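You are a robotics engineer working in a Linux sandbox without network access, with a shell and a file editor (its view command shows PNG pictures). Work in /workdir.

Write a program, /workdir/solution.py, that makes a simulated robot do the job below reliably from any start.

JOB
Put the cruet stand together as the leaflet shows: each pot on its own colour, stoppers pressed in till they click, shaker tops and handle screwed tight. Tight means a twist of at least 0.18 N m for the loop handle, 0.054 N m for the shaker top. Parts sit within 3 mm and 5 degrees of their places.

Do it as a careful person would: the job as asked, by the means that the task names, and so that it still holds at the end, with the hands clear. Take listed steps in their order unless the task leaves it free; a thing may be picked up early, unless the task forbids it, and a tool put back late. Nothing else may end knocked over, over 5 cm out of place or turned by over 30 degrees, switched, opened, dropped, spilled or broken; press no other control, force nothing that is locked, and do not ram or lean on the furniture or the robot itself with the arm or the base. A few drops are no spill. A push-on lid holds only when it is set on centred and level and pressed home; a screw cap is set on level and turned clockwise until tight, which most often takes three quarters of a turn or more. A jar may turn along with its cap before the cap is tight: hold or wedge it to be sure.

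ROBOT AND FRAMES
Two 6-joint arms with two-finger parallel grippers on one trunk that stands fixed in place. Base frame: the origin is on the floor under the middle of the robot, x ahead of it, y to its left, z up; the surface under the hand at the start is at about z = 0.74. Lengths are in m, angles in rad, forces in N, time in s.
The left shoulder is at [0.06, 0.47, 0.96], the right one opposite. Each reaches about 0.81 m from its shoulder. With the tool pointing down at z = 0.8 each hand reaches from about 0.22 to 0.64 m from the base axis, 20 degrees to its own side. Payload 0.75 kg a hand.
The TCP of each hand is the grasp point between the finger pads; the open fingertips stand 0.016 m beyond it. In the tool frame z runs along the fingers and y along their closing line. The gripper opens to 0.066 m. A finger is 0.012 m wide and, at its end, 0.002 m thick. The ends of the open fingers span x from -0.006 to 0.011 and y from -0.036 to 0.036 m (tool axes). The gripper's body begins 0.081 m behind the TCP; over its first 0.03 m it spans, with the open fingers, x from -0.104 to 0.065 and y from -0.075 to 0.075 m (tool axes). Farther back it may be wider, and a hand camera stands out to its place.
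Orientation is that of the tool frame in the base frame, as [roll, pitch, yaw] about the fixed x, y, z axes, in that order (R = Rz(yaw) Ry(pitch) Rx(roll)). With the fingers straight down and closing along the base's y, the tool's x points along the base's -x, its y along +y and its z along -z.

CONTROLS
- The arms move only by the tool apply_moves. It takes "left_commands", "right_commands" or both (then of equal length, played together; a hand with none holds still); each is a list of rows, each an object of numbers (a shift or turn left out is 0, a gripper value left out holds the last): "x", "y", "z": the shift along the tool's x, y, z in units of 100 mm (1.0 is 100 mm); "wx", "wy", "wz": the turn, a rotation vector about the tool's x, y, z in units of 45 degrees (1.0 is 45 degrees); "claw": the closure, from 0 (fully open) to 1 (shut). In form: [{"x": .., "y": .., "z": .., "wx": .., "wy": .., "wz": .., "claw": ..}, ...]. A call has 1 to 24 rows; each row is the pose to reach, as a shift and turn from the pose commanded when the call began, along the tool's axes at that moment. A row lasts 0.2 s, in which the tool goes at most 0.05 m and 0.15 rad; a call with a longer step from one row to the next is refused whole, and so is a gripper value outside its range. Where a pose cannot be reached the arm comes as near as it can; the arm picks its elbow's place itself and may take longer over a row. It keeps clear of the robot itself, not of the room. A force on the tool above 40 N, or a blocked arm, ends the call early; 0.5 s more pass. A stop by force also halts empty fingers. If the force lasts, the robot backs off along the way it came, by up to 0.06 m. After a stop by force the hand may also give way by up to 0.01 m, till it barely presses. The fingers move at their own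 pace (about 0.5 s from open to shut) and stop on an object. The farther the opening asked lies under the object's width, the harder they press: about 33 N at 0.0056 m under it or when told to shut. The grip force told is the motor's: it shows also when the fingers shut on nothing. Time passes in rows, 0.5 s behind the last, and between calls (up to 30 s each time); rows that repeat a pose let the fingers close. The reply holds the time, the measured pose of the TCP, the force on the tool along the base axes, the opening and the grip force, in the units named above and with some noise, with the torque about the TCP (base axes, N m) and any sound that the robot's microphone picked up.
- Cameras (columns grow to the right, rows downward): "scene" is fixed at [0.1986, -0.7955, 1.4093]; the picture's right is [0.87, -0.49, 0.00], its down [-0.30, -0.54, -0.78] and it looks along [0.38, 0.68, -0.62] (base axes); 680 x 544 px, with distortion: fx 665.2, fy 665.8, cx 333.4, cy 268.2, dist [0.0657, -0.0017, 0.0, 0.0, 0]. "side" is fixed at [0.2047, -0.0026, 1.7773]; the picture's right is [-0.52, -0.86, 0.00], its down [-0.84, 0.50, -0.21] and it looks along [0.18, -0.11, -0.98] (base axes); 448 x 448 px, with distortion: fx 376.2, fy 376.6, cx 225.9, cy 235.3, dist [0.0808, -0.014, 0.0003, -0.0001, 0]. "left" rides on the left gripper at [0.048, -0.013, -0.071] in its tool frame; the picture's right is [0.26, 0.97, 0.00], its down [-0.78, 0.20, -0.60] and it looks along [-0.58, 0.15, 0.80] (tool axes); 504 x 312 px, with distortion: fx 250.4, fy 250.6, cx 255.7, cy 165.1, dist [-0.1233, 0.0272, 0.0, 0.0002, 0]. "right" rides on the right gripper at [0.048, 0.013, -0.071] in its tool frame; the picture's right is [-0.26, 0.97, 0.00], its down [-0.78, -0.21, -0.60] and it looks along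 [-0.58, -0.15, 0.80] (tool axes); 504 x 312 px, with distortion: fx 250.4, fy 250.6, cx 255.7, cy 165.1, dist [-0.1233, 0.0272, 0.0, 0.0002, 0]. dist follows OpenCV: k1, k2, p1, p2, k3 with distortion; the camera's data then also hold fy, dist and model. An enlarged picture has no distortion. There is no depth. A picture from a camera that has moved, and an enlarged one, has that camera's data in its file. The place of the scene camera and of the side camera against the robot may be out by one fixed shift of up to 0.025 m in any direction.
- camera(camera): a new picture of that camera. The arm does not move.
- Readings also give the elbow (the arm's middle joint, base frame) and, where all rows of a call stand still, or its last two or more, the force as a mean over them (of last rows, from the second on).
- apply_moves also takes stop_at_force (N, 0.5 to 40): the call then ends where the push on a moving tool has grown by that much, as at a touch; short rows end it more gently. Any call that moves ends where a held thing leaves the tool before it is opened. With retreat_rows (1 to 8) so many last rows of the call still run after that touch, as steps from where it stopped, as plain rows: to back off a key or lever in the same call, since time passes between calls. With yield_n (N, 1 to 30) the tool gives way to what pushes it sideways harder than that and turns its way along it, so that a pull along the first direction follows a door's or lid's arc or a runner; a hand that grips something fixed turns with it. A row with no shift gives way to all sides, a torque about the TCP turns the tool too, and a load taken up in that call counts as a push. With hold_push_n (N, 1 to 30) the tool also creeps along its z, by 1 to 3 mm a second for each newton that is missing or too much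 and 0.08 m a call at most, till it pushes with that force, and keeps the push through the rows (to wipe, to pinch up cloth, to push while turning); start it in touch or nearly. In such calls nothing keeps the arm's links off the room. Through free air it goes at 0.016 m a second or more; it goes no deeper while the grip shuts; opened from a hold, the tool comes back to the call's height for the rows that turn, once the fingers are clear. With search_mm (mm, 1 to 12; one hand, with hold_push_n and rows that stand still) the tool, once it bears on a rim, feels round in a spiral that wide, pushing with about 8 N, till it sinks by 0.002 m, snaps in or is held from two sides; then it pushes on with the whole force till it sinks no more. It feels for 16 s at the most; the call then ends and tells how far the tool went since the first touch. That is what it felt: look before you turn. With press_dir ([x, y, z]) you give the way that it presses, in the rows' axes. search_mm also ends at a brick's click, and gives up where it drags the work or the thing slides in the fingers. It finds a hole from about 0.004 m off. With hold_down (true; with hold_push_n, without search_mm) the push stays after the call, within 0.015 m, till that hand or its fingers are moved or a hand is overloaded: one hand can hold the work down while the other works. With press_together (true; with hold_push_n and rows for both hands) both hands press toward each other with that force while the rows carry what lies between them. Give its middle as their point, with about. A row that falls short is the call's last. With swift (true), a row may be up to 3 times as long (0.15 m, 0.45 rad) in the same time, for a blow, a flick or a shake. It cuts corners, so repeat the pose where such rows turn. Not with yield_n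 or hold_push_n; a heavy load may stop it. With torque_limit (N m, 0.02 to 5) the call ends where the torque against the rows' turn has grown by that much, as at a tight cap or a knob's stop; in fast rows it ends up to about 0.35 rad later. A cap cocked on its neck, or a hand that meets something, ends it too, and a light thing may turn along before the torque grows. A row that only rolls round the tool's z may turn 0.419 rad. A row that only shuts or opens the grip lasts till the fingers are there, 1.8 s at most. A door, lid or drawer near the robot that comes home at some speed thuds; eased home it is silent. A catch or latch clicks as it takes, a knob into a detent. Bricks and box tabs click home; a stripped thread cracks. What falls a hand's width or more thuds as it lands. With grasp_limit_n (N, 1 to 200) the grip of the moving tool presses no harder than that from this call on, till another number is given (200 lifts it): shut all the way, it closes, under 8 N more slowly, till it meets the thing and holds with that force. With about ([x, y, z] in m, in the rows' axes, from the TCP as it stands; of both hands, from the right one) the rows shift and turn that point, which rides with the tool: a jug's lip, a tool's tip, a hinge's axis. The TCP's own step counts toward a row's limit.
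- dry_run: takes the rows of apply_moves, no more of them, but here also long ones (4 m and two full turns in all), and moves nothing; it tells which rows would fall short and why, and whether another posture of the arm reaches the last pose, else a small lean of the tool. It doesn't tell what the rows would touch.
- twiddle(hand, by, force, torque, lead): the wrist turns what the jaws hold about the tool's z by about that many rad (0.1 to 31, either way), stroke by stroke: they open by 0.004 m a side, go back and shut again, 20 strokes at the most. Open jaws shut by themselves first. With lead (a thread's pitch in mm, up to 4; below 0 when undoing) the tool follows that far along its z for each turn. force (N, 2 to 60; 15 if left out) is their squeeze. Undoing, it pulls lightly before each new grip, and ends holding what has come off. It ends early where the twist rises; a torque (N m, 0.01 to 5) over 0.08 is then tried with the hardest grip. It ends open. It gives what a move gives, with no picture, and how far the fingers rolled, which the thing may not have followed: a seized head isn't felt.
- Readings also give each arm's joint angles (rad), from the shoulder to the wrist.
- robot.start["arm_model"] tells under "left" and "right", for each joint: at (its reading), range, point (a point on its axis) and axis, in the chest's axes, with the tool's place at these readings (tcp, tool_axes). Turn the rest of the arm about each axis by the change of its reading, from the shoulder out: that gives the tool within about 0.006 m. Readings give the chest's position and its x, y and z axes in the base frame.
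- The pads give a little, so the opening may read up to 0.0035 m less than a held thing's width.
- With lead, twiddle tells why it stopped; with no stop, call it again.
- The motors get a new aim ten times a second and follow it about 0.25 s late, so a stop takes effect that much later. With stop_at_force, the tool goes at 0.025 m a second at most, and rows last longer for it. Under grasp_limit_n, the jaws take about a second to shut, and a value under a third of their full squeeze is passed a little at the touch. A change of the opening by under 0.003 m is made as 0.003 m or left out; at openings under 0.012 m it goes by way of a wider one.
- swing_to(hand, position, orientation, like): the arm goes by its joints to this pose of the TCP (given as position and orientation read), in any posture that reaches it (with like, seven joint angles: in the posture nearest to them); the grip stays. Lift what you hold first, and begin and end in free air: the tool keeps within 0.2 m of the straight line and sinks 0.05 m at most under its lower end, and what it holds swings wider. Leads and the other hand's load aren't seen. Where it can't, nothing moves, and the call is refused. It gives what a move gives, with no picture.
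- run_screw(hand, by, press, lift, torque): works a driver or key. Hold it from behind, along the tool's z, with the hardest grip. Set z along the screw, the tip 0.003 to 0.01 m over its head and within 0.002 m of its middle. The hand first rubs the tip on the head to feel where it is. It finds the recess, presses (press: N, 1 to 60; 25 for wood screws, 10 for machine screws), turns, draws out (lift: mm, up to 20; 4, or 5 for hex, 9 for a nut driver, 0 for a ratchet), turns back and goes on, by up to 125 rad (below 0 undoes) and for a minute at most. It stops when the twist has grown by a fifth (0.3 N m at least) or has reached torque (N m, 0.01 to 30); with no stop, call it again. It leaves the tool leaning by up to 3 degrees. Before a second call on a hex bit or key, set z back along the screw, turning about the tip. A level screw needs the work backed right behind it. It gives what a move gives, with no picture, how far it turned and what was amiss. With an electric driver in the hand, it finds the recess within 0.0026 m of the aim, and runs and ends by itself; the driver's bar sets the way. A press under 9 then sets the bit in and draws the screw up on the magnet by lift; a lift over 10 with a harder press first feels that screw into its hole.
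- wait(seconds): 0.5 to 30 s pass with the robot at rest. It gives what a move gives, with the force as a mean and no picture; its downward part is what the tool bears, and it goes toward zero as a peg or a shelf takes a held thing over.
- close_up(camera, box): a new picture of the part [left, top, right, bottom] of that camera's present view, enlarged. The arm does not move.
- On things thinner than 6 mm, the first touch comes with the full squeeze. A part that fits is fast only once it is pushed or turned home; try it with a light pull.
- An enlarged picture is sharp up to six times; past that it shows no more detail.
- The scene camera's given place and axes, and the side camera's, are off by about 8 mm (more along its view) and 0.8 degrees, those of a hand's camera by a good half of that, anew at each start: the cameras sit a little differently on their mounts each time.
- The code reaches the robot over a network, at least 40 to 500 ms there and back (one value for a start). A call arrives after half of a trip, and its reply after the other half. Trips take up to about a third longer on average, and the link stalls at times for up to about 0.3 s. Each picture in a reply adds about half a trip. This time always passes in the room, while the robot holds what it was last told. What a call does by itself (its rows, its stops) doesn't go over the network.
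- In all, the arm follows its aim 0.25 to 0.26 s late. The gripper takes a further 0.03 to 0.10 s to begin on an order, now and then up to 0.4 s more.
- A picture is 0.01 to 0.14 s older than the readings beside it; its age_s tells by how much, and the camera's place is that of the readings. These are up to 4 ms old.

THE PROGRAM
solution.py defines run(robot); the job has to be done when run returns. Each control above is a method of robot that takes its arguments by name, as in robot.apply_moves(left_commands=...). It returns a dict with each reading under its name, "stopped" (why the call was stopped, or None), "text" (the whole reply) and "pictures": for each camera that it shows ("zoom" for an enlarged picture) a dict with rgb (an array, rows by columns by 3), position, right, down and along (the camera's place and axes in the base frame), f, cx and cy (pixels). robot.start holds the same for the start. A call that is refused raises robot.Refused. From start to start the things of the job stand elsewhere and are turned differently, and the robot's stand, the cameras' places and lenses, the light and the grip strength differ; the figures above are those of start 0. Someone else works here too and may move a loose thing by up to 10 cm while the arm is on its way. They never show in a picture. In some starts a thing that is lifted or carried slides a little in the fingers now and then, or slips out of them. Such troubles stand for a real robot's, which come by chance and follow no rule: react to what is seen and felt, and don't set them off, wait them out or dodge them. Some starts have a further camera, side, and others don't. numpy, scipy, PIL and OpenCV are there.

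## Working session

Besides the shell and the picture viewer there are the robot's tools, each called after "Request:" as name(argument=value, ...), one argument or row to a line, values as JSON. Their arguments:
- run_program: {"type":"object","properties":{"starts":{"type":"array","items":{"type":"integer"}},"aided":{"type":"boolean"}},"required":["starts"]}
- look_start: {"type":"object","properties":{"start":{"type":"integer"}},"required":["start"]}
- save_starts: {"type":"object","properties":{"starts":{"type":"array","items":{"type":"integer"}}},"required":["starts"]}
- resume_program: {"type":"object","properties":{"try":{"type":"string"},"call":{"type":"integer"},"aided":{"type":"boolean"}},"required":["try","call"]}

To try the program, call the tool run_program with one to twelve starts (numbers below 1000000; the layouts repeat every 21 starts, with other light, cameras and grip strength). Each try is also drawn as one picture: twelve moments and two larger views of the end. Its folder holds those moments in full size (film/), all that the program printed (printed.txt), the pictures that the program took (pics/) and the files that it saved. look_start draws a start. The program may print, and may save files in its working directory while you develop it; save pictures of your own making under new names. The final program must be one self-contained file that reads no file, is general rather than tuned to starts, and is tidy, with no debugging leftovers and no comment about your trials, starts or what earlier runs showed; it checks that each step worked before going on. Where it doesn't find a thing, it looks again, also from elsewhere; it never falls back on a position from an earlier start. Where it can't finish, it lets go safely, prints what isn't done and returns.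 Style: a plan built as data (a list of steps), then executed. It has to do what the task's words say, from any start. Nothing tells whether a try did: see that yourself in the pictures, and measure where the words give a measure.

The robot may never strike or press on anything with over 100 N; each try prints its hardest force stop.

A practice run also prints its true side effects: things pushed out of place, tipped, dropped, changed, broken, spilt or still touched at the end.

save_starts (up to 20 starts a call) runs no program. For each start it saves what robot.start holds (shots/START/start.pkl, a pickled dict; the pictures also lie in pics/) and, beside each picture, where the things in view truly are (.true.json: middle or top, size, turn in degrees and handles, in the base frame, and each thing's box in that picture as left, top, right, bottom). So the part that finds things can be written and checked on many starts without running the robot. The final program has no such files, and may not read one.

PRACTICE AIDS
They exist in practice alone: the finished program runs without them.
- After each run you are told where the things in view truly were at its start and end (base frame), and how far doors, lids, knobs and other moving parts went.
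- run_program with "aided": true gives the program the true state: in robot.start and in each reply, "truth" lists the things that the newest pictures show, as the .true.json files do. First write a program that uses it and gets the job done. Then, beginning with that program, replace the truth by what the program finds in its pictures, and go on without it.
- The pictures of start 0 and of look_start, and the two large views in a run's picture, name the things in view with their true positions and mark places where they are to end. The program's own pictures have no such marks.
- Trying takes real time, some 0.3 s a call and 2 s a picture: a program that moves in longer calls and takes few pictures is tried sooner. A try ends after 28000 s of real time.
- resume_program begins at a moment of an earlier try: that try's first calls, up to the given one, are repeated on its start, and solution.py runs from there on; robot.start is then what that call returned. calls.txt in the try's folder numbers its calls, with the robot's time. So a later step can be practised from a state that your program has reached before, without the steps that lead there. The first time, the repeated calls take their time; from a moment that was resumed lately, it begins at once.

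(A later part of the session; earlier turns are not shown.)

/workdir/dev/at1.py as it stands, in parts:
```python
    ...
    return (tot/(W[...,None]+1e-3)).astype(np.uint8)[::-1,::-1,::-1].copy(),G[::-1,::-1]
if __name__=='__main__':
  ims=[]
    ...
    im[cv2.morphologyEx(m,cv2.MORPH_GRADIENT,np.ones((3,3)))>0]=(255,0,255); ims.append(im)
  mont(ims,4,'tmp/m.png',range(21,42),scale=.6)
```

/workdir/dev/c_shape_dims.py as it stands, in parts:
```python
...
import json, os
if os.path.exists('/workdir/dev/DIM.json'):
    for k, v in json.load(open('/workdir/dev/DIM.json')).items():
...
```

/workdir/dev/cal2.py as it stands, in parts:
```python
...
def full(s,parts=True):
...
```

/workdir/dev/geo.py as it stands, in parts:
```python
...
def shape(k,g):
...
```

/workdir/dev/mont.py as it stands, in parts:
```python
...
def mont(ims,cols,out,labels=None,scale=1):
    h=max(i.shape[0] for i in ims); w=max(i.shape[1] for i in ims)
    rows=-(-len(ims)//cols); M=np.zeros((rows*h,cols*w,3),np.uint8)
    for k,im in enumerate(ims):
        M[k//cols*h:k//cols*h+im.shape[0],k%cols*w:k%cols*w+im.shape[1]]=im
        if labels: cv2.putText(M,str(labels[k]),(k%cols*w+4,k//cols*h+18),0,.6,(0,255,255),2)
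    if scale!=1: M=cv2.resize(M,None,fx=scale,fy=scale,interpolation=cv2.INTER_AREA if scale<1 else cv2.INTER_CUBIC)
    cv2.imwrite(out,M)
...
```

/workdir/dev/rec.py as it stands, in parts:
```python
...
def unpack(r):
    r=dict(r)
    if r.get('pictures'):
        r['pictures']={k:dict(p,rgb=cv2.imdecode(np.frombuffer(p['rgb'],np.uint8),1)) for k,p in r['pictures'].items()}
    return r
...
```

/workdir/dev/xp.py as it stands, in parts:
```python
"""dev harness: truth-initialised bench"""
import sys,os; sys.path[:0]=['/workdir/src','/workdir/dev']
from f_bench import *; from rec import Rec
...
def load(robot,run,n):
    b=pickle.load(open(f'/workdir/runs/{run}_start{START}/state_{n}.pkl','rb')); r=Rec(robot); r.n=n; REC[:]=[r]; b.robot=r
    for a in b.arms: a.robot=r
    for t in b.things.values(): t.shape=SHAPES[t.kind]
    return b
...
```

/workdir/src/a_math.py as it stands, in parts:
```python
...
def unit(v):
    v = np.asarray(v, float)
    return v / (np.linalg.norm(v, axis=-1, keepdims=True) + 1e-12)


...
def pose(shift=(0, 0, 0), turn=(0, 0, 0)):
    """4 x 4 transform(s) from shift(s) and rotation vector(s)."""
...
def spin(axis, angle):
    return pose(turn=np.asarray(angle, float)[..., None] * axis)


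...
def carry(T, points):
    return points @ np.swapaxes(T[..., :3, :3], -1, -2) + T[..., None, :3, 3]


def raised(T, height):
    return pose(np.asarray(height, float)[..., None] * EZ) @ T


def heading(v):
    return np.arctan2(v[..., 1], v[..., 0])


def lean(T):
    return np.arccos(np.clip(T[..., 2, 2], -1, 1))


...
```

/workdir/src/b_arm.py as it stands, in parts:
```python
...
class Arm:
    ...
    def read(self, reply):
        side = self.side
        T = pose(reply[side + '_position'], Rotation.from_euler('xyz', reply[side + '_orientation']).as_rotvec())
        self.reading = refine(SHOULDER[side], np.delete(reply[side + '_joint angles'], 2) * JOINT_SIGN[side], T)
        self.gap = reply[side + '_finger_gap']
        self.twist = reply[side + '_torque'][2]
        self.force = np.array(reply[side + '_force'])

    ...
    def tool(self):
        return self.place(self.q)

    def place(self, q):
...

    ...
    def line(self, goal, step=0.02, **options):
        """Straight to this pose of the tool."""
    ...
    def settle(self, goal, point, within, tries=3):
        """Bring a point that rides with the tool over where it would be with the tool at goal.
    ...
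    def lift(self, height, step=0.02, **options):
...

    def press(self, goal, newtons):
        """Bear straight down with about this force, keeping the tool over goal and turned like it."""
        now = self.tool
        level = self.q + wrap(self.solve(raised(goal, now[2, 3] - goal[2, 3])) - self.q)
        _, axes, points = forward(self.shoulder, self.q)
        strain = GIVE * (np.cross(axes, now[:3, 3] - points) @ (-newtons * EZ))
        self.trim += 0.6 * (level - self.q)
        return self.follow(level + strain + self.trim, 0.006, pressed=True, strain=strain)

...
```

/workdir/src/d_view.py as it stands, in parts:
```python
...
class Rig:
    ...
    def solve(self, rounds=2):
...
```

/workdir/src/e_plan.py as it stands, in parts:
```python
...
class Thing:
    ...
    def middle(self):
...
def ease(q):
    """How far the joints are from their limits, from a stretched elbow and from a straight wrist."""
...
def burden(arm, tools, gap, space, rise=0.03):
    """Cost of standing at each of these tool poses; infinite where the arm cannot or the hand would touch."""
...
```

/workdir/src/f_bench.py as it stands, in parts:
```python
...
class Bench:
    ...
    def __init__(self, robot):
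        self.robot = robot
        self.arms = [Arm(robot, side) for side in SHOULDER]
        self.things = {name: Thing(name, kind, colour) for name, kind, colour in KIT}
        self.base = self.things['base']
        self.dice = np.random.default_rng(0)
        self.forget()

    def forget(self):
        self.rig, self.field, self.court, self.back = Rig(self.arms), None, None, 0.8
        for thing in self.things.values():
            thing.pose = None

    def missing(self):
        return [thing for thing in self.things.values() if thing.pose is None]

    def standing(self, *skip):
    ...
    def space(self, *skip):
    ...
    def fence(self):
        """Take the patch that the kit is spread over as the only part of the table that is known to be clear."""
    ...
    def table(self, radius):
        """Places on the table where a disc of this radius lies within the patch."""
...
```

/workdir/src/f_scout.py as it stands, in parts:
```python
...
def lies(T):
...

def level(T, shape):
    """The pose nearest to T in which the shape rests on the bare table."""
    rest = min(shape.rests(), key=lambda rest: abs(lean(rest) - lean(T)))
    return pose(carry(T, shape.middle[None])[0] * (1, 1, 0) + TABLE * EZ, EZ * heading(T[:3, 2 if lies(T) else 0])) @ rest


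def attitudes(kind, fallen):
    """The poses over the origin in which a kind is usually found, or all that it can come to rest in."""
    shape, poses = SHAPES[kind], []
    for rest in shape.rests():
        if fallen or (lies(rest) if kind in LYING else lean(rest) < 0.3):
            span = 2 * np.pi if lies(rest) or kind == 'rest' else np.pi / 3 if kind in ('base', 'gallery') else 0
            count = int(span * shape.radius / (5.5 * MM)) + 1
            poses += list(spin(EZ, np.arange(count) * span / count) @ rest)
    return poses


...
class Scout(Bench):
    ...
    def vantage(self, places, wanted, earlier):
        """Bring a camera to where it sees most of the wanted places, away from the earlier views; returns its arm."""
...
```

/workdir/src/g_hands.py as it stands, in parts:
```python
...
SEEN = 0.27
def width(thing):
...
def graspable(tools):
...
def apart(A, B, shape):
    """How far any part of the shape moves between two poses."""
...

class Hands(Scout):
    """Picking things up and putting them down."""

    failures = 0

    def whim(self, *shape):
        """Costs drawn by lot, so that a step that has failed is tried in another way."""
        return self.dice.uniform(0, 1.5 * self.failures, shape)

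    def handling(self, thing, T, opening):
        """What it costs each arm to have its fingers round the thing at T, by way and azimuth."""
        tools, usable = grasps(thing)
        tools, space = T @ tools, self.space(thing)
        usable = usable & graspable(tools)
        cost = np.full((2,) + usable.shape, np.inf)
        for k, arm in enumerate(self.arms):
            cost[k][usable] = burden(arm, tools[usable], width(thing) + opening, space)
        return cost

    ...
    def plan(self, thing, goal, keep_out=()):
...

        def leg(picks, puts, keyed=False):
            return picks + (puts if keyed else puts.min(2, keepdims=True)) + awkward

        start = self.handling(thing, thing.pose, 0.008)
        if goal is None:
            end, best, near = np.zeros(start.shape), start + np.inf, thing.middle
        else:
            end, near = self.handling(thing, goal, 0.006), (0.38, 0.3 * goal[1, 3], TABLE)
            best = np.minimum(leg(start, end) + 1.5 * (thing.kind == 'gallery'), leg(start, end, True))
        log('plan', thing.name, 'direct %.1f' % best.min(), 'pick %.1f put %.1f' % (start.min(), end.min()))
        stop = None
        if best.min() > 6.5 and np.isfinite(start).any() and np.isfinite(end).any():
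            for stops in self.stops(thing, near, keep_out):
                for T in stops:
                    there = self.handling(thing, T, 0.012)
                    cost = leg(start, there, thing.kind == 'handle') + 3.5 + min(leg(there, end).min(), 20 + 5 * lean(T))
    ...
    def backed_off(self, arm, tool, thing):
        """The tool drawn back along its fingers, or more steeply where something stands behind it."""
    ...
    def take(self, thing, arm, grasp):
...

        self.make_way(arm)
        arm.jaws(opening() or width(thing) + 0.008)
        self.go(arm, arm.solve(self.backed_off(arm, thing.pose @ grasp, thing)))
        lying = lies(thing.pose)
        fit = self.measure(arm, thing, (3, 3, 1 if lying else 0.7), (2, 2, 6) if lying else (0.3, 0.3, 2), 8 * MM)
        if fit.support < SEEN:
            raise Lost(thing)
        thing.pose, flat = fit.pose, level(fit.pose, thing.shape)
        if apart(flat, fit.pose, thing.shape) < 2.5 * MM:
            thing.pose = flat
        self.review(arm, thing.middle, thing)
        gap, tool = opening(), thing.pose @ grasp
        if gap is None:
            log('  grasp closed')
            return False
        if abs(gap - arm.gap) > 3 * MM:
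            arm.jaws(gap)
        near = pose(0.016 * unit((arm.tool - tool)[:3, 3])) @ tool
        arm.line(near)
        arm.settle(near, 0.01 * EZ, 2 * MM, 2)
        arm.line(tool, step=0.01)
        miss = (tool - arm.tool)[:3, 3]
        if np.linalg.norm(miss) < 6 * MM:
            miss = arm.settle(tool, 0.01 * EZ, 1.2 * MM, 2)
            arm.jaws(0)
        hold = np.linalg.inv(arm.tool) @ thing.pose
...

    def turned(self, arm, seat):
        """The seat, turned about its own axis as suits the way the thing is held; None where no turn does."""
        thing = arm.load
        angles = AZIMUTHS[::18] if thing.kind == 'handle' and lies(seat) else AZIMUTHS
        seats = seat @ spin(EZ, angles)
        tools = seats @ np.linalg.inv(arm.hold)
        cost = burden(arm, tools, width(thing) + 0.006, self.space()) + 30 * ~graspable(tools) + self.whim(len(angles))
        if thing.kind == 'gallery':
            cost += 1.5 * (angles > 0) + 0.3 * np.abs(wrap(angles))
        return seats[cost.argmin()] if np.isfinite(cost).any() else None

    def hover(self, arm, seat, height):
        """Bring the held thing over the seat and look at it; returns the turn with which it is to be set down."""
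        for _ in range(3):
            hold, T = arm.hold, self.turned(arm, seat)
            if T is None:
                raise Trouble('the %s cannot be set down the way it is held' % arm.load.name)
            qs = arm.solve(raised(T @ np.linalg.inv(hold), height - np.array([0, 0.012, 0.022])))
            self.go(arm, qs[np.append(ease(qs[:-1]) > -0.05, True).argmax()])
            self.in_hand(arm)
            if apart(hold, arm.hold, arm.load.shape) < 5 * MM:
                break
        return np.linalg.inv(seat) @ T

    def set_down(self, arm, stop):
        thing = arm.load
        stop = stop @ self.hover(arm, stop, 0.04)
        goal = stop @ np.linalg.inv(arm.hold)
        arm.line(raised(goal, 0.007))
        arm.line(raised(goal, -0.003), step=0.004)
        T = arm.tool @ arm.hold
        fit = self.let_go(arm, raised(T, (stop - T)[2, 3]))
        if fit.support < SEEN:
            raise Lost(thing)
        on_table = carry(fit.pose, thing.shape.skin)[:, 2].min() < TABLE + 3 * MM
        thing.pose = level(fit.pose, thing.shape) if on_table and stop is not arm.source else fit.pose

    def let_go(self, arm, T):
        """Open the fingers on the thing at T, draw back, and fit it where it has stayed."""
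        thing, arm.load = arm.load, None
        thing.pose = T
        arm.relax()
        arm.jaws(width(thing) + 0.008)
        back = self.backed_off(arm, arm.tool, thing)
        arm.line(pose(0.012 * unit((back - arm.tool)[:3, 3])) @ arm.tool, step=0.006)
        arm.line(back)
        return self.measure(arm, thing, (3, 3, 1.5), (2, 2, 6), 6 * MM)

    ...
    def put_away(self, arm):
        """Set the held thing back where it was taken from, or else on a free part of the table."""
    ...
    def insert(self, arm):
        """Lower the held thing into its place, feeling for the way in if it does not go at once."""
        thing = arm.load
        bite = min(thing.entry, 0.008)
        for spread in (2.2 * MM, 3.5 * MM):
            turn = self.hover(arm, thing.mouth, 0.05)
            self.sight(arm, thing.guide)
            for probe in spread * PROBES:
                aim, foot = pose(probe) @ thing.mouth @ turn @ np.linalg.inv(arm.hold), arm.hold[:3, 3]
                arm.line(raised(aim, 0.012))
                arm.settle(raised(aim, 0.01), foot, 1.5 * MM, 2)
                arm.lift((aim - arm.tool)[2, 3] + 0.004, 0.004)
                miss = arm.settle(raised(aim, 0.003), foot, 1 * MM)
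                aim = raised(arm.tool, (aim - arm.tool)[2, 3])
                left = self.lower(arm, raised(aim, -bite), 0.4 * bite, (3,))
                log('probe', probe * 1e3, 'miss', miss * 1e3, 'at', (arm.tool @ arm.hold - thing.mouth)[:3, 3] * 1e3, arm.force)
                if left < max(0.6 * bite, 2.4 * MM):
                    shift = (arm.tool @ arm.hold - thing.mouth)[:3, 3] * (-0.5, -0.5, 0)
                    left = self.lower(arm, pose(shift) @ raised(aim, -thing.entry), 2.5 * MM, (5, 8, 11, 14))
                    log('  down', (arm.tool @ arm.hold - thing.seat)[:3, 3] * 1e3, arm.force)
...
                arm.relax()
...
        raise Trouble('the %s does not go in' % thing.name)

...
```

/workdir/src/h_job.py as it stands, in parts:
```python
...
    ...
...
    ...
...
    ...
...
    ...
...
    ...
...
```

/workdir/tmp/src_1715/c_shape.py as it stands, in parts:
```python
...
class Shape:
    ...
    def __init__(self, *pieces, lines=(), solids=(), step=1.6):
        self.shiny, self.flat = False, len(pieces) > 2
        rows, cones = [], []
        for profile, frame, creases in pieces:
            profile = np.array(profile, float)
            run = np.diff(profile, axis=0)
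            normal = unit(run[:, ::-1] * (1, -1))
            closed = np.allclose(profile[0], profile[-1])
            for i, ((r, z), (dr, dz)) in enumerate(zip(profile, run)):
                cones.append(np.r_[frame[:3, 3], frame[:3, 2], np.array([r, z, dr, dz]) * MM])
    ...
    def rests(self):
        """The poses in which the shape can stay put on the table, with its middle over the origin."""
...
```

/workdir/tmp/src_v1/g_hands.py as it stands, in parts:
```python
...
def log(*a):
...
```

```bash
                    log('  down', (arm.tool @ arm.hold - thing.seat)[:3, 3] * 1e3, arm.force)
                    if left < 0.008:
                        return thing.seat @ turn, left
                arm.relax()
                arm.line(raised(aim, 0.006), step=0.008)
        raise Trouble('the %s does not go in' % thing.name)

    def lower(self, arm, goal, within, pushes):
        """Go down to goal, pushing harder while the tool stays above it; returns by how much it does."""
        while (arm.place(arm.sent + arm.offset) - goal)[2, 3] > 0.016:
            ahead = max((arm.tool - goal)[2, 3] - 0.015, 0.01)
            if arm.line(raised(goal, ahead), step=0.008, pressed=True) or (arm.tool - goal)[2, 3] > ahead + 0.008:
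                return (arm.tool - goal)[2, 3]
        arm.line(raised(goal, -1.5 * MM), step=0.004, pressed=True)
        for newtons in pushes:
            if (arm.tool - goal)[2, 3] > within:
                arm.press(goal, newtons)
                log('    push', newtons, (arm.tool - goal)[:3, 3] * 1e3, arm.force)
        return (arm.tool - goal)[2, 3]
E
cat > src/h_job.py <<'E'
from g_hands import *

# ------------------------------------------------------------------- the job

POTS = ('oil cruet', 'vinegar cruet', 'sauce cruet', 'salt shaker', 'pepper shaker', 'crock')
# What each part sits on, what guides it in, the height of its foot there and the length of its way in, in mm.
SEATS = {'collar': ('base', 'base', 12, 62), 'gallery': ('base', 'base', 42, 32),
         **{name: ('base', 'gallery', 12, 37.5) for name in POTS},
         **{sort + ' stopper': (sort + ' cruet', sort + ' cruet', 98, 10) for sort in ('oil', 'vinegar', 'sauce')},
         'first top': ('salt shaker', 'salt shaker', 58, 3), 'second top': ('pepper shaker', 'pepper shaker', 58, 3),
         'liner': ('crock', 'crock', 10, 42), 'lid': ('liner', 'liner', 44.6, 6.4), 'handle': ('base', 'base', 68, 6)}
# The TCP's height over the tight part's foot, the shut and the open gap, how far the part sinks, the push on it,
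# the twist that is asked for, and over how many steps of the wrist that twist has to show.
Thread = collections.namedtuple('Thread', 'height width gap sink push twist steps')
THREADS = {'top': Thread(21 * MM, 34.5 * MM, 44 * MM, 5.4 * MM, 14, 0.054, 7),
           'handle': Thread(147 * MM, 7 * MM, OPEN, 6 * MM, 7, 0.18, 1)}
WRIST_STEP = 15 * DEG
BASE_RADIUS = 0.0855
TRIES = 5

PLAN = [('find', 'base'), ('station', 'base'),
        ('fit', 'collar'),
        ('fit', 'gallery'), ('align', 'gallery'),
        ('fit', 'oil cruet'), ('fit', 'vinegar cruet'), ('fit', 'sauce cruet'),
        ('fit', 'oil stopper'), ('click', 'oil stopper'),
        ('fit', 'vinegar stopper'), ('click', 'vinegar stopper'),
        ('fit', 'sauce stopper'), ('click', 'sauce stopper'),
        ('fit', 'salt shaker'), ('fit', 'pepper shaker'),
        ('fit', 'first top'), ('screw', 'first top'), ('fit', 'second top'), ('screw', 'second top'),
        ('fit', 'crock'), ('fit', 'liner'), ('fit', 'lid'),
        ('fit', 'handle'), ('screw', 'handle')]


def lane_gap(start, ends, points):
    """How near the points come to the base's rim as it slides from start to each of the ends."""
    way, points = (ends - start)[:, None, :2], (points - start)[:, :2]
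    share = np.clip((points * way).sum(-1) / ((way * way).sum(-1) + 1e-9), 0, 1)
    return np.linalg.norm(points - share[..., None] * way, axis=2).min(1) - BASE_RADIUS


class Job(Hands):
    """The steps of the plan. Each one does nothing where its work is done, and raises Trouble where it fails."""

    def __init__(self, robot):
        super().__init__(robot)
        self.surveyed = False
        for name, (host, guide, height, entry) in SEATS.items():
            thing = self.things[name]
            well = around(WELLS.index(thing.colour)) if name in POTS else 0
            thing.host, thing.guide = self.things[host], self.things[guide]
            thing.socket, thing.entry = (well + height * EZ) * MM, entry * MM

    def find(self, base):
        if not self.surveyed:
            self.survey()
            self.surveyed = True

    def station(self, base):
        """Slide the base to where an upright hand reaches all that has to be screwed."""
        for _ in range(4):
            start = base.pose[:3, 3]
            if self.things['collar'].fitted or self.reach(start[None], [0])[0] > 0.05:
                return
            goal, blockers = self.berth()
            lane = [rod(1000 * point, 1000 * point + 200 * EZ, 1000 * BASE_RADIUS + 5)
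                    for point in np.linspace(start, goal, 10)]
            for thing in blockers:
                self.fetch(thing, None, lane)
            self.drag(goal)
        raise Trouble('the base does not come within reach')

    def reach(self, places, turns):
        """How easily an upright hand gets over the shakers and the handle, with the base at each of the places."""
        points = [self.things[name].socket + 0.11 * EZ for name in ('salt shaker', 'pepper shaker')] + [0.23 * EZ]
        points = carry(pose(places[:, None], (heading(self.base.pose[:3, 0]) + np.array(turns))[:, None] * EZ), np.array(points))
        eases = [ease(arm.solve(tool_pose(points, heading(points - arm.shoulder)))) for arm in self.arms]
        return np.max(eases, 0).min((1, 2))

    def berth(self):
        """The best place for the base, and the things that stand in the way there."""
        start, places = self.base.pose[:3, 3], self.table(0.08)
        farther = np.max([np.linalg.norm((places - arm.shoulder)[:, :2], axis=1) for arm in self.arms], 0)
        cost = (3 * np.linalg.norm(places - start, axis=1) + 12 * np.maximum(farther - 0.62, 0) + self.whim(len(places)) / 4
                + 400 * np.maximum(0.17 - self.reach(places, (-0.4, 0, 0.4)), 0))
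        blocked = {}
        for thing in self.standing(self.base):
            gap = lane_gap(start, places, thing.skin)
            blocked[thing] = gap < min(0.012, lane_gap(start, start[None], thing.skin)[0] - MM)
            cost += np.where(blocked[thing], {'rest': np.inf, 'gallery': 3, 'handle': 2}.get(thing.kind, 1.2),
                             0.5 * np.exp(-np.abs(gap) / 0.015))
        if not np.isfinite(cost).any():
            raise Trouble('there is no room for the base')
        best = cost.argmin()
        log('berth', start, places[best], 'cost %.1f' % cost[best], [thing.name for thing in blocked if blocked[thing][best]])
        return places[best], [thing for thing in blocked if blocked[thing][best]]

    def drag(self, goal):
        """Pull the base along the table by its post; it is too heavy to be lifted."""
        base = self.base
        shifts = pose(np.linspace(0, 1, 5)[:, None] * (goal - base.pose[:3, 3]))
        cost = np.max([self.handling(base, shift @ base.pose, 0.012) for shift in shifts], 0)
        cost += ((TILTS / 0.7) ** 2 + 5 * (DEPTHS < 5 * MM))[:, None] + self.whim(*cost.shape)
        log('drag cost %.1f' % cost.min())
        if not np.isfinite(cost).any():
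            raise Trouble('no hand can pull the base along')
        side, way, azimuth = cheapest(cost)
        arm = self.arms[side]
        if self.take(base, arm, grasps(base)[0][way, azimuth]):
            aim = end = pose((goal - base.pose[:3, 3]) * (1, 1, 0) + 3 * MM * EZ) @ arm.tool
            for attempt in range(3):
                stopped = arm.line(aim, step=0.008, pressed=attempt > 0)
                short = (end - arm.tool)[:3, 3] * (1, 1, 0)
                log('  drag', (end - arm.tool)[:3, 3] * 1e3, arm.force, arm.gap * 1e3)
                if stopped or not 4 * MM < np.linalg.norm(short) < 0.02:
                    break
                aim = pose(short) @ aim
            self.free_base(arm)

    def free_base(self, arm):
        base, arm.load = self.base, None
        base.pose = level(arm.tool @ arm.hold, base.shape)
        arm.relax()
        arm.jaws(0.024)
        arm.line(self.backed_off(arm, arm.tool, base))
        self.find_base()

    def fit(self, thing):
        """Put a part into its place, and see that it sits there."""
        if thing.fitted:
            return
        arm = self.fetch(thing, thing.seat)
        snaps = arm.snaps
        seat, left = self.insert(arm)
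        fit = self.let_go(arm, seat)
        thing.fast = thing.kind == 'stopper' and arm.snaps > snaps
        T = fit.pose
        if not (thing.fast or left < 3.5 * MM and fit.support > SEEN and self.sits(thing, T)):
            T, support = self.inspect(thing, (0, 6 * MM))
            if support < 0.2:
                raise Lost(thing)
            if not self.sits(thing, T):
                thing.pose = T
                raise Trouble('the %s does not sit in its place' % thing.name)
        thing.pose, thing.fitted = plumb(T, grip_point(thing), seat[2, 3]), True

    def sits(self, thing, T):
        off = (T - thing.seat)[:3, 3]
        log('sits', thing.name, off * 1e3, '%.1f' % (lean(T) / DEG))
        return np.linalg.norm(off[:2]) < 4.5 * MM and abs(off[2] - 0.7 * MM) < 3 * MM and lean(T) < 4.5 * DEG

    def align(self, gallery):
        """Turn the gallery on the post till its rings stand over their wells."""
        if any(self.things[name].fitted for name in POTS):
            return
        for _ in range(6):
            angle = gap_between(gallery.pose, gallery.seat)[5]
            log('align', angle / DEG)
            if abs(angle) < 1.5 * DEG:
                return
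            start = self.handling(gallery, gallery.pose, 0.012) + 3 * AWKWARD[:, None]
            for share in (1, 0.5, 0.25):
                turns = spin(EZ, np.linspace(0, share * angle, 5)[1:])
                cost = start + np.max([self.handling(gallery, gallery.pose @ turn, 0.006) for turn in turns], 0)
                if cost.min() < 8:
                    break
            side, way, azimuth = cheapest(cost + self.whim(*cost.shape))
            arm, goal = self.arms[side], gallery.pose @ turns[-1]
            if np.isfinite(cost).any() and self.take(gallery, arm, grasps(gallery)[0][way, azimuth]):
                angle = gap_between(gallery.pose, goal)[5]
                turns = spin(EZ, np.linspace(0, angle, int(abs(angle) / 0.1) + 2)[1:])
                arm.follow(arm.solve(gallery.pose @ turns @ np.linalg.inv(gallery.pose) @ arm.tool), 0.01)
                fit = self.let_go(arm, gallery.pose @ spin(EZ, gap_between(gallery.pose, arm.tool @ arm.hold)[5]))
                if fit.support < SEEN:
                    raise Lost(gallery)
                gallery.pose = plumb(fit.pose, grip_point(gallery), gallery.seat[2, 3])
        raise Trouble('the gallery does not line up with the wells')

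    def click(self, stopper):
        """Press a stopper home with the shut fingertips, harder and harder till it is heard to snap in."""
        if stopper.fast:
            return
        if self.failures:
            stopper.pose = plumb(self.inspect(stopper)[0], grip_point(stopper), stopper.pose[2, 3])
        tilts = np.arange(-30, 31, 10)[:, None] * DEG
        crown = stopper.pose[:3, 3] + 2 * stopper.shape.middle
        tools = tool_pose(crown, AZIMUTHS, tilts) @ pose((-2 * MM, 0, -FINGERTIPS))
        cost = np.array([burden(arm, tools, 0, self.space(stopper)) + (tilts / 0.2) ** 2 for arm in self.arms])
        if not np.isfinite(cost).any():
            raise Trouble('no hand gets over the %s' % stopper.name)
        side, way, azimuth = cheapest(cost + self.whim(*cost.shape))
        arm, goal = self.arms[side], tools[way, azimuth]
        self.make_way(arm)
        arm.jaws(0)
        self.go(arm, arm.solve(raised(goal, 0.025)))
        snaps = arm.snaps
        arm.line(raised(goal, 0.008))
        arm.settle(raised(goal, 0.005), FINGERTIPS * EZ, 1.2 * MM, 2)
        arm.line(raised(goal, -0.002), step=0.004)
        for newtons in range(8, 50, 5):
            stopped = arm.press(goal, newtons)
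            log('  press', newtons, gap_between(goal, arm.tool) / np.repeat([MM, DEG], 3), arm.force)
            if arm.snaps > snaps or stopped or np.linalg.norm((goal - arm.tool)[:3, 3]) > 8 * MM:
                break
        arm.relax()
        arm.line(raised(goal, 0.03))
        stopper.fast = arm.snaps > snaps
        if not stopper.fast:
            raise Trouble('the %s has not clicked' % stopper.name)

    def sweep(self, thing, point):
        """The arm, and the longest run of its joint angles, in which the open hand can turn round the thing."""
        tools, runs = tool_pose(point, np.arange(72) * 5 * DEG), []
        for arm in self.arms:
            qs = arm.solve(tools)
            free = np.isfinite(burden(arm, tools, THREADS[thing.kind].gap + 2 * MM, self.space(thing), 0.015))
            order = qs[:, 5].argsort()
            labels, count = ndimage.label((free & (np.abs(qs[:, 5]) < 2.6))[order])
            runs += [(arm, qs[order][labels == k + 1]) for k in range(count)]
        if not any(len(qs) > 6 for _, qs in runs):
            raise Trouble('no hand has room to turn the %s' % thing.name)
        return max(runs, key=lambda run: len(run[1]) + 10 * min(ease(run[1]).max(), 0.4))

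    def screw(self, thing):
        """Turn a part clockwise, stroke by stroke, till the wrist feels the twist and the part is seen to be down."""
        if thing.fast:
            return
        thread = THREADS[thing.kind]
        home = raised(thing.pose, (thing.seat - thing.pose)[2, 3] - thread.sink)
        arm, qs = self.sweep(thing, home[:3, 3] + thread.height * EZ)
        centre, (low, high) = qs[0] * (1, 1, 1, 1, 1, 0), qs[[0, -1], 5]
        log('sweep', arm.side, qs[0] / DEG, high / DEG)
        self.make_way(arm)
        arm.jaws(thread.gap)
        above = arm.solve(raised(arm.place(qs[0]), np.array([0.05, 0.035, 0.02])))
        self.go(arm, above[np.append(ease(above[:-1]) > -0.05, True).argmax()])
        idle = np.median([arm.roll(5 * DEG, 0.1) or arm.twist for _ in range(5)][1:])
        twists, tight = [], False
        while not tight and len(twists) * WRIST_STEP < 14 * np.pi:
            start = low
            if thing.kind == 'handle':
                start += (heading(arm.place(centre)[:3, 1]) - heading(thing.pose[:3, 0]) - low) % np.pi
            goal = arm.place(centre) @ spin(EZ, start)
            arm.roll(start - arm.q[5], 0.4)
            if not twists:
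                arm.line(raised(goal, 0.018))
                arm.settle(raised(goal, 0.018), 0.01 * EZ, 1.5 * MM, 2)
                arm.line(goal, step=0.008)
            arm.settle(goal, 0.01 * EZ, 1.2 * MM)
            tight = self.stroke(arm, thing, high, idle, twists)
        arm.lift(0.03)
        thing.pose = plumb(thing.pose, np.zeros(3), home[2, 3])
        T, _ = self.inspect(thing, (0, thread.sink))
        thing.fast = tight and (T - home)[2, 3] < 0.6 * thread.sink
        if not thing.fast:
            raise Trouble('the %s is not screwed tight' % thing.name)

    def stroke(self, arm, thing, end, idle, twists):
        """Grip, bear down and turn the wrist to end; returns whether the part has become tight."""
        thread, goal, tight, push = THREADS[thing.kind], arm.tool, False, 0
        arm.jaws(0)
        gripped = abs(arm.gap - thread.width) < 3 * MM
        while gripped and arm.force[2] < thread.push - 2 and push < thread.push + 6:
            push += min(thread.push - arm.force[2], 8)
            arm.press(goal, push)
        first = len(twists); log('stroke gap %.1f push %.1f' % (arm.gap * 1e3, push), (arm.tool - goal)[:3, 3] * 1e3, arm.force)  # dev
        while gripped and not tight and arm.q[5] < end - 4 * DEG:
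            gripped = not arm.roll(min(end - arm.q[5], WRIST_STEP), 0.1)
            twists.append(arm.twist - idle)
            tight = len(twists) >= thread.steps and np.mean(twists[-thread.steps:]) > 1.6 * thread.twist
        log('   idle %.2f' % idle, np.array(twists[first:]), (arm.tool - goal)[:3, 3] * 1e3, arm.force, 'gap %.1f' % (arm.gap * 1e3))
        thing.pose = pose(thing.pose[:3, 3], heading(arm.tool[:3, 1]) * EZ)
        arm.relax()
        arm.jaws(thread.gap)
        if not gripped:
            arm.lift(0.03)
            raise Trouble('the fingers have no hold on the %s' % thing.name)
        return tight

    def recover(self, trouble):
        """Get the hands free, and find again what has gone astray."""
        for arm in self.arms:
            arm.relax()
            if arm.load is self.base:
                self.free_base(arm)
            elif arm.load and arm.load.fitted:
                self.let_go(arm, arm.load.pose)
            elif arm.load:
                arm.jaws(0)
                self.put_away(arm)
        if isinstance(trouble, Lost):
            self.relocate(trouble.thing)

    def relocate(self, thing):
        if thing is self.base or thing.fitted:
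            self.find_base()
            if thing.kind == 'gallery':
                T, _ = self.examine(self.close_views(thing), thing, thing.pose)
                thing.pose = plumb(T, grip_point(thing), thing.seat[2, 3])
        else:
            self.clue, thing.pose = thing.middle, None

    def carry_out(self, plan):
        """Work through the steps, going back over the earlier ones after each trouble; returns what is left, and why."""
        reached, trouble = 0, None
        while self.failures < TRIES:
            try:
                if trouble:
                    self.recover(trouble)
                if self.surveyed and self.missing():
                    self.search([self.clue], fallen=True)
                for index, (action, name) in enumerate(plan):
                    if index > reached:
                        reached, self.failures = index, 0
                        log('==', action, name); self.checkpoint()  # dev
                    getattr(self, action)(self.things[name])
                return [], None
            except (Trouble, self.robot.Refused) as error:
                log('TROUBLE', repr(error))
                trouble, self.failures = error, self.failures + 1
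        return plan[reached:], trouble

    def checkpoint(self): pass  # dev

    def withdraw(self):
        """Put down what is held, and bring both hands clear."""
        for action in (self.recover, *[lambda _, arm=arm: self.park(arm) for arm in self.arms]):
            try:
                action(None)
            except (Trouble, self.robot.Refused) as error:
                print('While withdrawing:', error)


def run(robot):
    job = Job(robot)
    left, trouble = job.carry_out(PLAN)
    job.withdraw()
    if left:
        print('Stopped, because %s. Not done: %s.' % (trouble, ', '.join('%s %s' % step for step in left)))
    else:
        print('The cruet stand is put together.')
E
sed -i 's/^import copy$/import collections\nimport copy/' src/a_math.py; cd src && python3 -c "import h_job"
```

```text
(no output)
```

```bash
cd /workdir && cat > dev/ed.py <<'E'
def sub(path, old, new):
    s=open(path).read(); assert s.count(old)==1,(path,old,s.count(old)); open(path,'w').write(s.replace(old,new))
def between(path, a, b, new):
    s=open(path).read(); assert s.count(a)==1,(path,a,s.count(a)); i=s.index(a); j=s.index(b,i) if b else len(s); open(path,'w').write(s[:i]+new+s[j:])
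A,B,C,D,E,F,S,G,H=('/workdir/src/%s.py'%n for n in 'a_math b_arm c_shape d_view e_plan f_bench f_scout g_hands h_job'.split())
E
python3 - <<'E'
import sys; sys.path.insert(0,'dev')
from ed import *
sub(C,"self.shiny, self.flat = False, len(pieces) > 2","self.shiny, self.round, self.flat = False, len(pieces) == 1, len(pieces) > 2")
between(S,"def level(T, shape):","def attitudes(",'''def level(T, shape):
    """The pose nearest to T in which the shape rests on the bare table."""
    rest = min(shape.rests(), key=lambda rest: abs(lean(rest) - lean(T)))
    flat = pose((*carry(T, shape.middle[None])[0, :2], TABLE), EZ * heading(T[:3, 2 if lies(T) else 0])) @ rest
    roll = heading((np.linalg.inv(flat) @ T)[:3, 0])
    return flat @ spin(EZ, roll if shape.round else np.pi * round(roll / np.pi))


''')
sub(F,"        self.dice = np.random.default_rng(0)\n","        self.dice, self.failures = np.random.default_rng(0), 0\n")
sub(F,'''        for thing in self.things.values():
            thing.pose = None
''','''        for thing in self.things.values():
            thing.pose = None
        for arm in self.arms:
            arm.errors = np.zeros(15)
''')
sub(G,'''    failures = 0

''','')
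sub(G,'''class Hands(Scout):''','''def settled(T, shape):
    """T, or the pose at rest on the table if that is as good as the same."""
    flat = level(T, shape)
    return flat if apart(flat, T, shape) < 2.5 * MM else T


def toward(T, other, distance):
    return pose(distance * unit((other - T)[:3, 3])) @ T


class Hands(Scout):''')
sub(G,"def handling(self, thing, T, opening):","def handling(self, thing, T, opening, rise=0.03):")
sub(G,"width(thing) + opening, space)","width(thing) + opening, space, rise)")
sub(G,"end, near = self.handling(thing, goal, 0.006), (0.38, 0.3 * goal[1, 3], TABLE)","end, near = self.handling(thing, goal, 0.006, thing.entry + 0.02), (0.38, 0.3 * goal[1, 3], TABLE)")
sub(G,'''        thing.pose, flat = fit.pose, level(fit.pose, thing.shape)
        if apart(flat, fit.pose, thing.shape) < 2.5 * MM:
            thing.pose = flat
''','''        thing.pose = settled(fit.pose, thing.shape)
''')
sub(G,"near = pose(0.016 * unit((arm.tool - tool)[:3, 3])) @ tool","near = toward(tool, self.backed_off(arm, tool, thing), 0.016)")
sub(G,"arm.line(pose(0.012 * unit((back - arm.tool)[:3, 3])) @ arm.tool, step=0.006)","arm.line(toward(arm.tool, back, 0.012), step=0.006)")
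sub(G,"def turned(self, arm, seat):","def turned(self, arm, seat, entry=0):")
sub(G,"        cost = burden(arm, tools, width(thing) + 0.006, self.space()) + 30 * ~graspable(tools) + self.whim(len(angles))\n",
"        cost = burden(arm, tools, width(thing) + 0.006, self.space(), entry + 0.02)\n        cost += 30 * ~graspable(tools) + self.whim(len(angles))\n")
sub(G,"def hover(self, arm, seat, height):","def hover(self, arm, seat, entry=0):")
sub(G,"self.turned(arm, seat)\n            if T is None","self.turned(arm, seat, entry)\n            if T is None")
sub(G,'''            qs = arm.solve(raised(T @ np.linalg.inv(hold), height - np.array([0, 0.012, 0.022])))
            self.go(arm, qs[np.append(ease(qs[:-1]) > -0.05, True).argmax()])
''','''            self.go_over(arm, raised(T @ np.linalg.inv(hold), entry))
''')
sub(G,'''    def hover(self''','''    def go_over(self, arm, tool):
        qs = arm.solve(raised(tool, np.array([0.05, 0.035, 0.02])))
        self.go(arm, qs[np.append(ease(qs[:-1]) > -0.05, True).argmax()])

    def hover(self''')
sub(G,"self.hover(arm, stop, 0.04)","self.hover(arm, stop)")
sub(G,"self.hover(arm, thing.mouth, 0.05)","self.hover(arm, thing.seat, thing.entry)")
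sub(G,'''        on_table = carry(fit.pose, thing.shape.skin)[:, 2].min() < TABLE + 3 * MM
        thing.pose = level(fit.pose, thing.shape) if on_table and stop is not arm.source else fit.pose
''','''        thing.pose = settled(fit.pose, thing.shape)
''')
sub(H,"        T = fit.pose\n        if not (thing.fast","        T = fit.pose if fit.support > SEEN else seat\n        if not (thing.fast")
between(H,"        above = arm.solve(raised(arm.place(qs[0])","        arm.lift(0.03)\n        thing.pose = plumb",'''        self.go_over(arm, arm.place(qs[0]))
        idle, twists = arm.idle_twist(), []
        for _ in range(int(14 * np.pi / min(high - low, np.pi))):
            start = low
            if thing.kind == 'handle':
                start += (heading(arm.place(centre)[:3, 1]) - heading(thing.pose[:3, 0]) - low) % np.pi
            goal = arm.place(centre) @ spin(EZ, start)
            arm.roll(start - arm.q[5], 0.4)
            if not twists:
                arm.line(raised(goal, 0.018))
                arm.settle(raised(goal, 0.018), 0.01 * EZ, 1.5 * MM, 2)
            arm.line(goal, step=0.008)
            arm.settle(goal, 0.01 * EZ, 1.2 * MM)
            tight = self.stroke(arm, thing, high, idle, twists)
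            if tight:
                break
''')
sub(H,'''                arm.jaws(0)
                self.put_away(arm)
''','''                arm.jaws(0)
                self.put_away(arm)
            else:
                arm.jaws(arm.gap + 0.006)
''')
sub(B,'''    def press(self''','''    def idle_twist(self):
        """What the wrist's own friction reads as when it turns clockwise in free air."""
        twists = []
        for _ in range(5):
            self.roll(5 * DEG, 0.1)
            twists.append(self.twist)
        return np.median(twists[1:])

    def press(self''')
E
cat > dev/sim.py <<'E'
"""kinematic dry run of the whole plan on the detected layouts"""
import sys; sys.path[:0]=['/workdir/src','/workdir/dev']
from h_job import *; import pickle,rec,dv,time,types
np.set_printoptions(precision=2,suppress=True,linewidth=220)
def follow(self,path,*a,**k):
    path=np.reshape(path,(-1,6)); self.reading=self.sent=path[-1]-self.offset
    m=np.minimum(path-JOINT_LOW,JOINT_HIGH-path).min()
    if m<-.12 or path[:,2].min()<.3: log('   !! limit',path[np.minimum(path-JOINT_LOW,JOINT_HIGH-path).min(1).argmin()]/DEG); J[0].warn.append('limit')
Arm.follow=follow
def jaws(self,gap,**k):
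    self.gap=min(gap,OPEN)
    if gap==0 and J[0].target: self.gap=J[0].target
Arm.jaws=jaws; Arm.relax=lambda s:None
def press(s,goal,n): s.force=np.array([0,0,n]); s.snaps+=n>15
Arm.press=press
def roll(s,a,p): s.reading=s.sent=s.reading+a*np.eye(6)[5]; J[0].turned+=max(a,0); s.twist=.5 if J[0].turned>J[0].need else 0
Arm.roll=roll
J=[None]
class Sim(Job):
    def survey(s):
        for n,(T,_) in s.P.items(): s.things[n].pose=T
        for a in s.arms: a.reading=a.sent=station(a,*PARKED)
        s.fence(); s.warn=[]; s.takes=0; s.target=0; s.turned=0; s.need=1e9; s.info=[]
    def measure(s,arm,thing,*a): return types.SimpleNamespace(pose=thing.pose,support=1,share=1)
    def review(s,*a): pass
    def in_hand(s,arm): arm.load.pose=arm.tool@arm.hold
    def inspect(s,thing,*a): s.vantage(carry(thing.pose,thing.shape.core),1,[]); return thing.pose,1
    def find_base(s): s.vantage(s.base.skin,1,[]); s.base.pose=s.base.pose@spin(EZ,s.dice.uniform(-.6,.6))
    def take(s,thing,*a): s.target=width(thing); s.takes+=1; r=super().take(thing,*a); s.target=0; return r
    def set_down(s,arm,stop): s.info.append(arm.load.name.replace(' ','_')); super().set_down(arm,stop)
    def drag(s,g): s.info.append('DRAG%.0f'%(100*np.linalg.norm(g-s.base.pose[:3,3]))); super().drag(g)
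    def screw(s,t): s.target=THREADS[t.kind].width; s.turned=0; s.need=(1.5 if t.kind=='top' else 4)*2*np.pi; super().screw(t); s.target=0
    def sweep(s,*a): r=super().sweep(*a); s.info.append('%.0f'%(np.ptp(r[1][:,5])/DEG)); return r
    def recover(s,t):
        if t: s.warn.append(str(t))
        super().recover(t)
def sim(n,seed=0):
    f=open(f'/workdir/tmp/sim_{n}.txt','w'); LOG[:]=[lambda *a:print(*a,file=f,flush=True)]
    R=type('R',(),dict(start=rec.unpack(rec.read(dv.RUNS[n])[0][2]),Refused=KeyError)); b=J[0]=Sim(R); b.P=pickle.load(open(f'/workdir/tmp/det_{n}.pkl','rb')); b.dice=np.random.default_rng(seed)
    t0=time.time(); left,why=b.carry_out(PLAN); b.withdraw()
    print(n,'%.0fs'%(time.time()-t0),'takes',b.takes,b.base.pose[:2,3],*b.info,b.warn or '',('FAIL',left[0]) if left else '',flush=True); return b
if __name__=='__main__':
    for n in sys.argv[1:]: sim(int(n))
E
export OMP_NUM_THREADS=1; (python3 dev/sim.py 21 22 23 24 25 26 27 28 29 30 31 > tmp/o1.txt 2>&1 & python3 dev/sim.py 32 33 34 35 36 37 38 39 40 41 > tmp/o2.txt 2>&1; wait); cat tmp/o1.txt tmp/o2.txt | cut -c1-330
```

```text
Traceback (most recent call last):
  File "/workdir/dev/sim.py", line 43, in <module>
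    for n in sys.argv[1:]: sim(int(n))
                           ~~~^^^^^^^^
  File "/workdir/dev/sim.py", line 40, in sim
    t0=time.time(); left,why=b.carry_out(PLAN); b.withdraw()
                             ~~~~~~~~~~~^^^^^^
  File "/workdir/src/h_job.py", line 317, in carry_out
    getattr(self, action)(self.things[name])
    ~~~~~~~~~~~~~~~~~~~~~^^^^^^^^^^^^^^^^^^^
  File "/workdir/src/h_job.py", line 68, in station
    self.fetch(thing, None, lane)
    ~~~~~~~~~~^^^^^^^^^^^^^^^^^^^
  File "/workdir/src/g_hands.py", line 278, in fetch
    self.set_down(arm, stop)
    ~~~~~~~~~~~~~^^^^^^^^^^^
  File "/workdir/dev/sim.py", line 30, in set_down
    def set_down(s,arm,stop): s.info.append(arm.load.name.replace(' ','_')); super().set_down(arm,stop)
                                                                             ~~~~~~~~~~~~~~~~^^^^^^^^^^
  File "/workdir/src/g_hands.py", line 250, in set_down
    stop = stop @ self.hover(arm, stop)
                  ~~~~~~~~~~^^^^^^^^^^^
  File "/workdir/src/g_hands.py", line 239, in hover
    hold, T = arm.hold, self.turned(arm, seat, entry)
                        ~~~~~~~~~~~^^^^^^^^^^^^^^^^^^
TypeError: 'int' object is not callable
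Traceback (most recent call last):
  File "/workdir/dev/sim.py", line 43, in <module>
    for n in sys.argv[1:]: sim(int(n))
                           ~~~^^^^^^^^
  File "/workdir/dev/sim.py", line 40, in sim
    t0=time.time(); left,why=b.carry_out(PLAN); b.withdraw()
                             ~~~~~~~~~~~^^^^^^
  File "/workdir/src/h_job.py", line 317, in carry_out
    getattr(self, action)(self.things[name])
    ~~~~~~~~~~~~~~~~~~~~~^^^^^^^^^^^^^^^^^^^
  File "/workdir/src/h_job.py", line 133, in fit
    seat, left = self.insert(arm)
                 ~~~~~~~~~~~^^^^^
  File "/workdir/src/g_hands.py", line 313, in insert
    turn = self.hover(arm, thing.seat, thing.entry)
  File "/workdir/src/g_hands.py", line 239, in hover
    hold, T = arm.hold, self.turned(arm, seat, entry)
                        ~~~~~~~~~~~^^^^^^^^^^^^^^^^^^
TypeError: 'int' object is not callable
```

```bash
cd /workdir && sed -i 's/s\.turned/s.rolled/g; s/J\[0\]\.turned/J[0].rolled/g' dev/sim.py && cat > dev/simall.sh <<'E'
export OMP_NUM_THREADS=1; (python3 dev/sim.py 21 22 23 24 25 26 27 28 29 30 31 > tmp/o1.txt 2>&1 & python3 dev/sim.py 32 33 34 35 36 37 38 39 40 41 > tmp/o2.txt 2>&1; wait); cat tmp/o1.txt tmp/o2.txt | cut -c1-330
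E
bash dev/simall.sh
```

```text
21 14s takes 19 [ 0.45 -0.15] second_top DRAG19 80 80 290  
22 8s takes 9 [ 0.41 -0.06] first_top second_top crock DRAG15 ['the oil stopper cannot be taken where it lies or brought to its place', 'the oil stopper cannot be taken where it lies or brought to its place', 'the oil stopper cannot be taken where it lies or brought to its place', 'the oil stopper cannot be taken where it lies o
23 23s takes 19 [ 0.39 -0.09] crock DRAG11 sauce_stopper 105 105 295  
24 9s takes 10 [0.48 0.13] DRAG6 vinegar_cruet ['there is no free way for the left arm', 'there is no free way for the left arm', 'there is no free way for the left arm', 'the oil stopper cannot be taken where it lies or brought to its place', 'the oil stopper cannot be taken where it lies or brought to its place', 'the oil stop
25 17s takes 20 [ 0.44 -0.1 ] vinegar_stopper second_top DRAG13 110 110 290  
26 15s takes 18 [ 0.43 -0.09] liner DRAG14 110 110 290  
27 3s takes 2 [0.44 0.1 ] vinegar_stopper DRAG10 ['the collar cannot be taken where it lies or brought to its place', 'the collar cannot be taken where it lies or brought to its place', 'the collar cannot be taken where it lies or brought to its place', 'the collar cannot be taken where it lies or brought to its place'] ('FAIL',
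28 15s takes 18 [ 0.44 -0.1 ] collar DRAG13 110 110 290  
29 17s takes 19 [ 0.45 -0.1 ] collar salt_shaker DRAG17 110 110 295  
30 28s takes 25 [ 0.41 -0.06] oil_cruet sauce_cruet oil_stopper first_top crock lid DRAG28 110 second_top 110 lid 290  
31 16s takes 18 [ 0.42 -0.08] liner DRAG6 110 110 295  
32 16s takes 18 [0.51 0.24] DRAG6 sauce_cruet 95 90 295  
33 19s takes 20 [ 0.42 -0.09] pepper_shaker DRAG9 110 110 handle 295  
34 19s takes 18 [0.39 0.04] salt_shaker DRAG11 110 110 295  
35 16s takes 19 [ 0.45 -0.12] sauce_stopper first_top DRAG12 110 110 295  
36 15s takes 17 [ 0.42 -0.08] DRAG6 110 110 295  
37 19s takes 21 [0.48 0.18] collar oil_stopper first_top DRAG14 80 80 liner 290  
38 16s takes 18 [ 0.45 -0.11] sauce_stopper DRAG16 110 110 295  
39 14s takes 17 [ 0.44 -0.1 ] DRAG5 110 110 290  
40 4s takes 2 [0.55 0.06] collar vinegar_stopper ['the handle cannot be taken where it lies or brought to its place', 'the handle cannot be taken where it lies or brought to its place', 'the handle cannot be taken where it lies or brought to its place', 'the handle cannot be taken where it lies or brought to its place'] ('FAIL',
41 5s takes 5 [ 0.43 -0.09] lid DRAG13 ['the vinegar cruet cannot be taken where it lies or brought to its place', 'the vinegar cruet cannot be taken where it lies or brought to its place', 'the vinegar cruet cannot be taken where it lies or brought to its place', 'the vinegar cruet cannot be taken where it lies or brought to it
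```

```bash
cd /workdir && cat > dev/simplot.py <<'E'
from sim import *; from mont import mont
COL={'green':(0,160,0),'brown':(30,70,130),'red':(0,0,220),'yellow':(0,200,220),'blue':(200,60,0),'white':(180,180,180),'black':(0,0,0),'metal':(130,110,110),'wood':(80,150,200)}
def plot(b):
    im=np.full((560,900,3),255,np.uint8); px=lambda p:(int(450-p[1]*1000),int(560-(p[0]-.2)*1000))
    for p in b.table(0): cv2.circle(im,px(p),0,(200,200,200))
    for a in b.arms: cv2.circle(im,px(a.shoulder),580,(255,200,200))
    for t in b.standing():
        for p in carry(t.pose,t.shape.points)[::3]: cv2.circle(im,px(p),0,COL[t.colour])
        cv2.putText(im,t.name[:9],px(t.middle),0,.4,(0,0,0))
    return im
if __name__=='__main__':
    ns=[int(n) for n in sys.argv[1:]]; mont([plot(sim(n)) for n in ns],2,'tmp/m.png',ns,scale=.9)
E
OMP_NUM_THREADS=1 python3 dev/simplot.py 22 24 27 40 41 >/dev/null; for n in 22 24 27 40 41; do grep -m1 -B3 TROUBLE tmp/sim_$n.txt | cut -c1-170; done
```

```text
sits sauce cruet [0. 0. 0.] 0.0
== fit oil stopper
plan oil stopper direct inf pick inf put 0.1
TROUBLE Trouble('the oil stopper cannot be taken where it lies or brought to its place')
align 2.063511148160024e-15
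== fit oil cruet
plan oil cruet direct 3.9 pick 0.0 put 0.0
TROUBLE Trouble('there is no free way for the left arm')
  drag [ 0.  0. -0.] [-0.2  0.3 -0.1] 8.0
== fit collar
plan collar direct inf pick inf put 0.2
TROUBLE Trouble('the collar cannot be taken where it lies or brought to its place')
take vinegar stopper left miss [ 0. -0. -0.] gap 20.0 of 36 at [1.2 0.  9. ] tilt 75 q [-51.  52.  67. -18.  64. 106.] [ 0.  -1.   0.1]
plan handle direct inf pick 0.3 put 0.0
  staged inf False
TROUBLE Trouble('the handle cannot be taken where it lies or brought to its place')
sits oil cruet [ 0. -0.  0.] 0.0
== fit vinegar cruet
plan vinegar cruet direct inf pick inf put 0.1
TROUBLE Trouble('the vinegar cruet cannot be taken where it lies or brought to its place')
```

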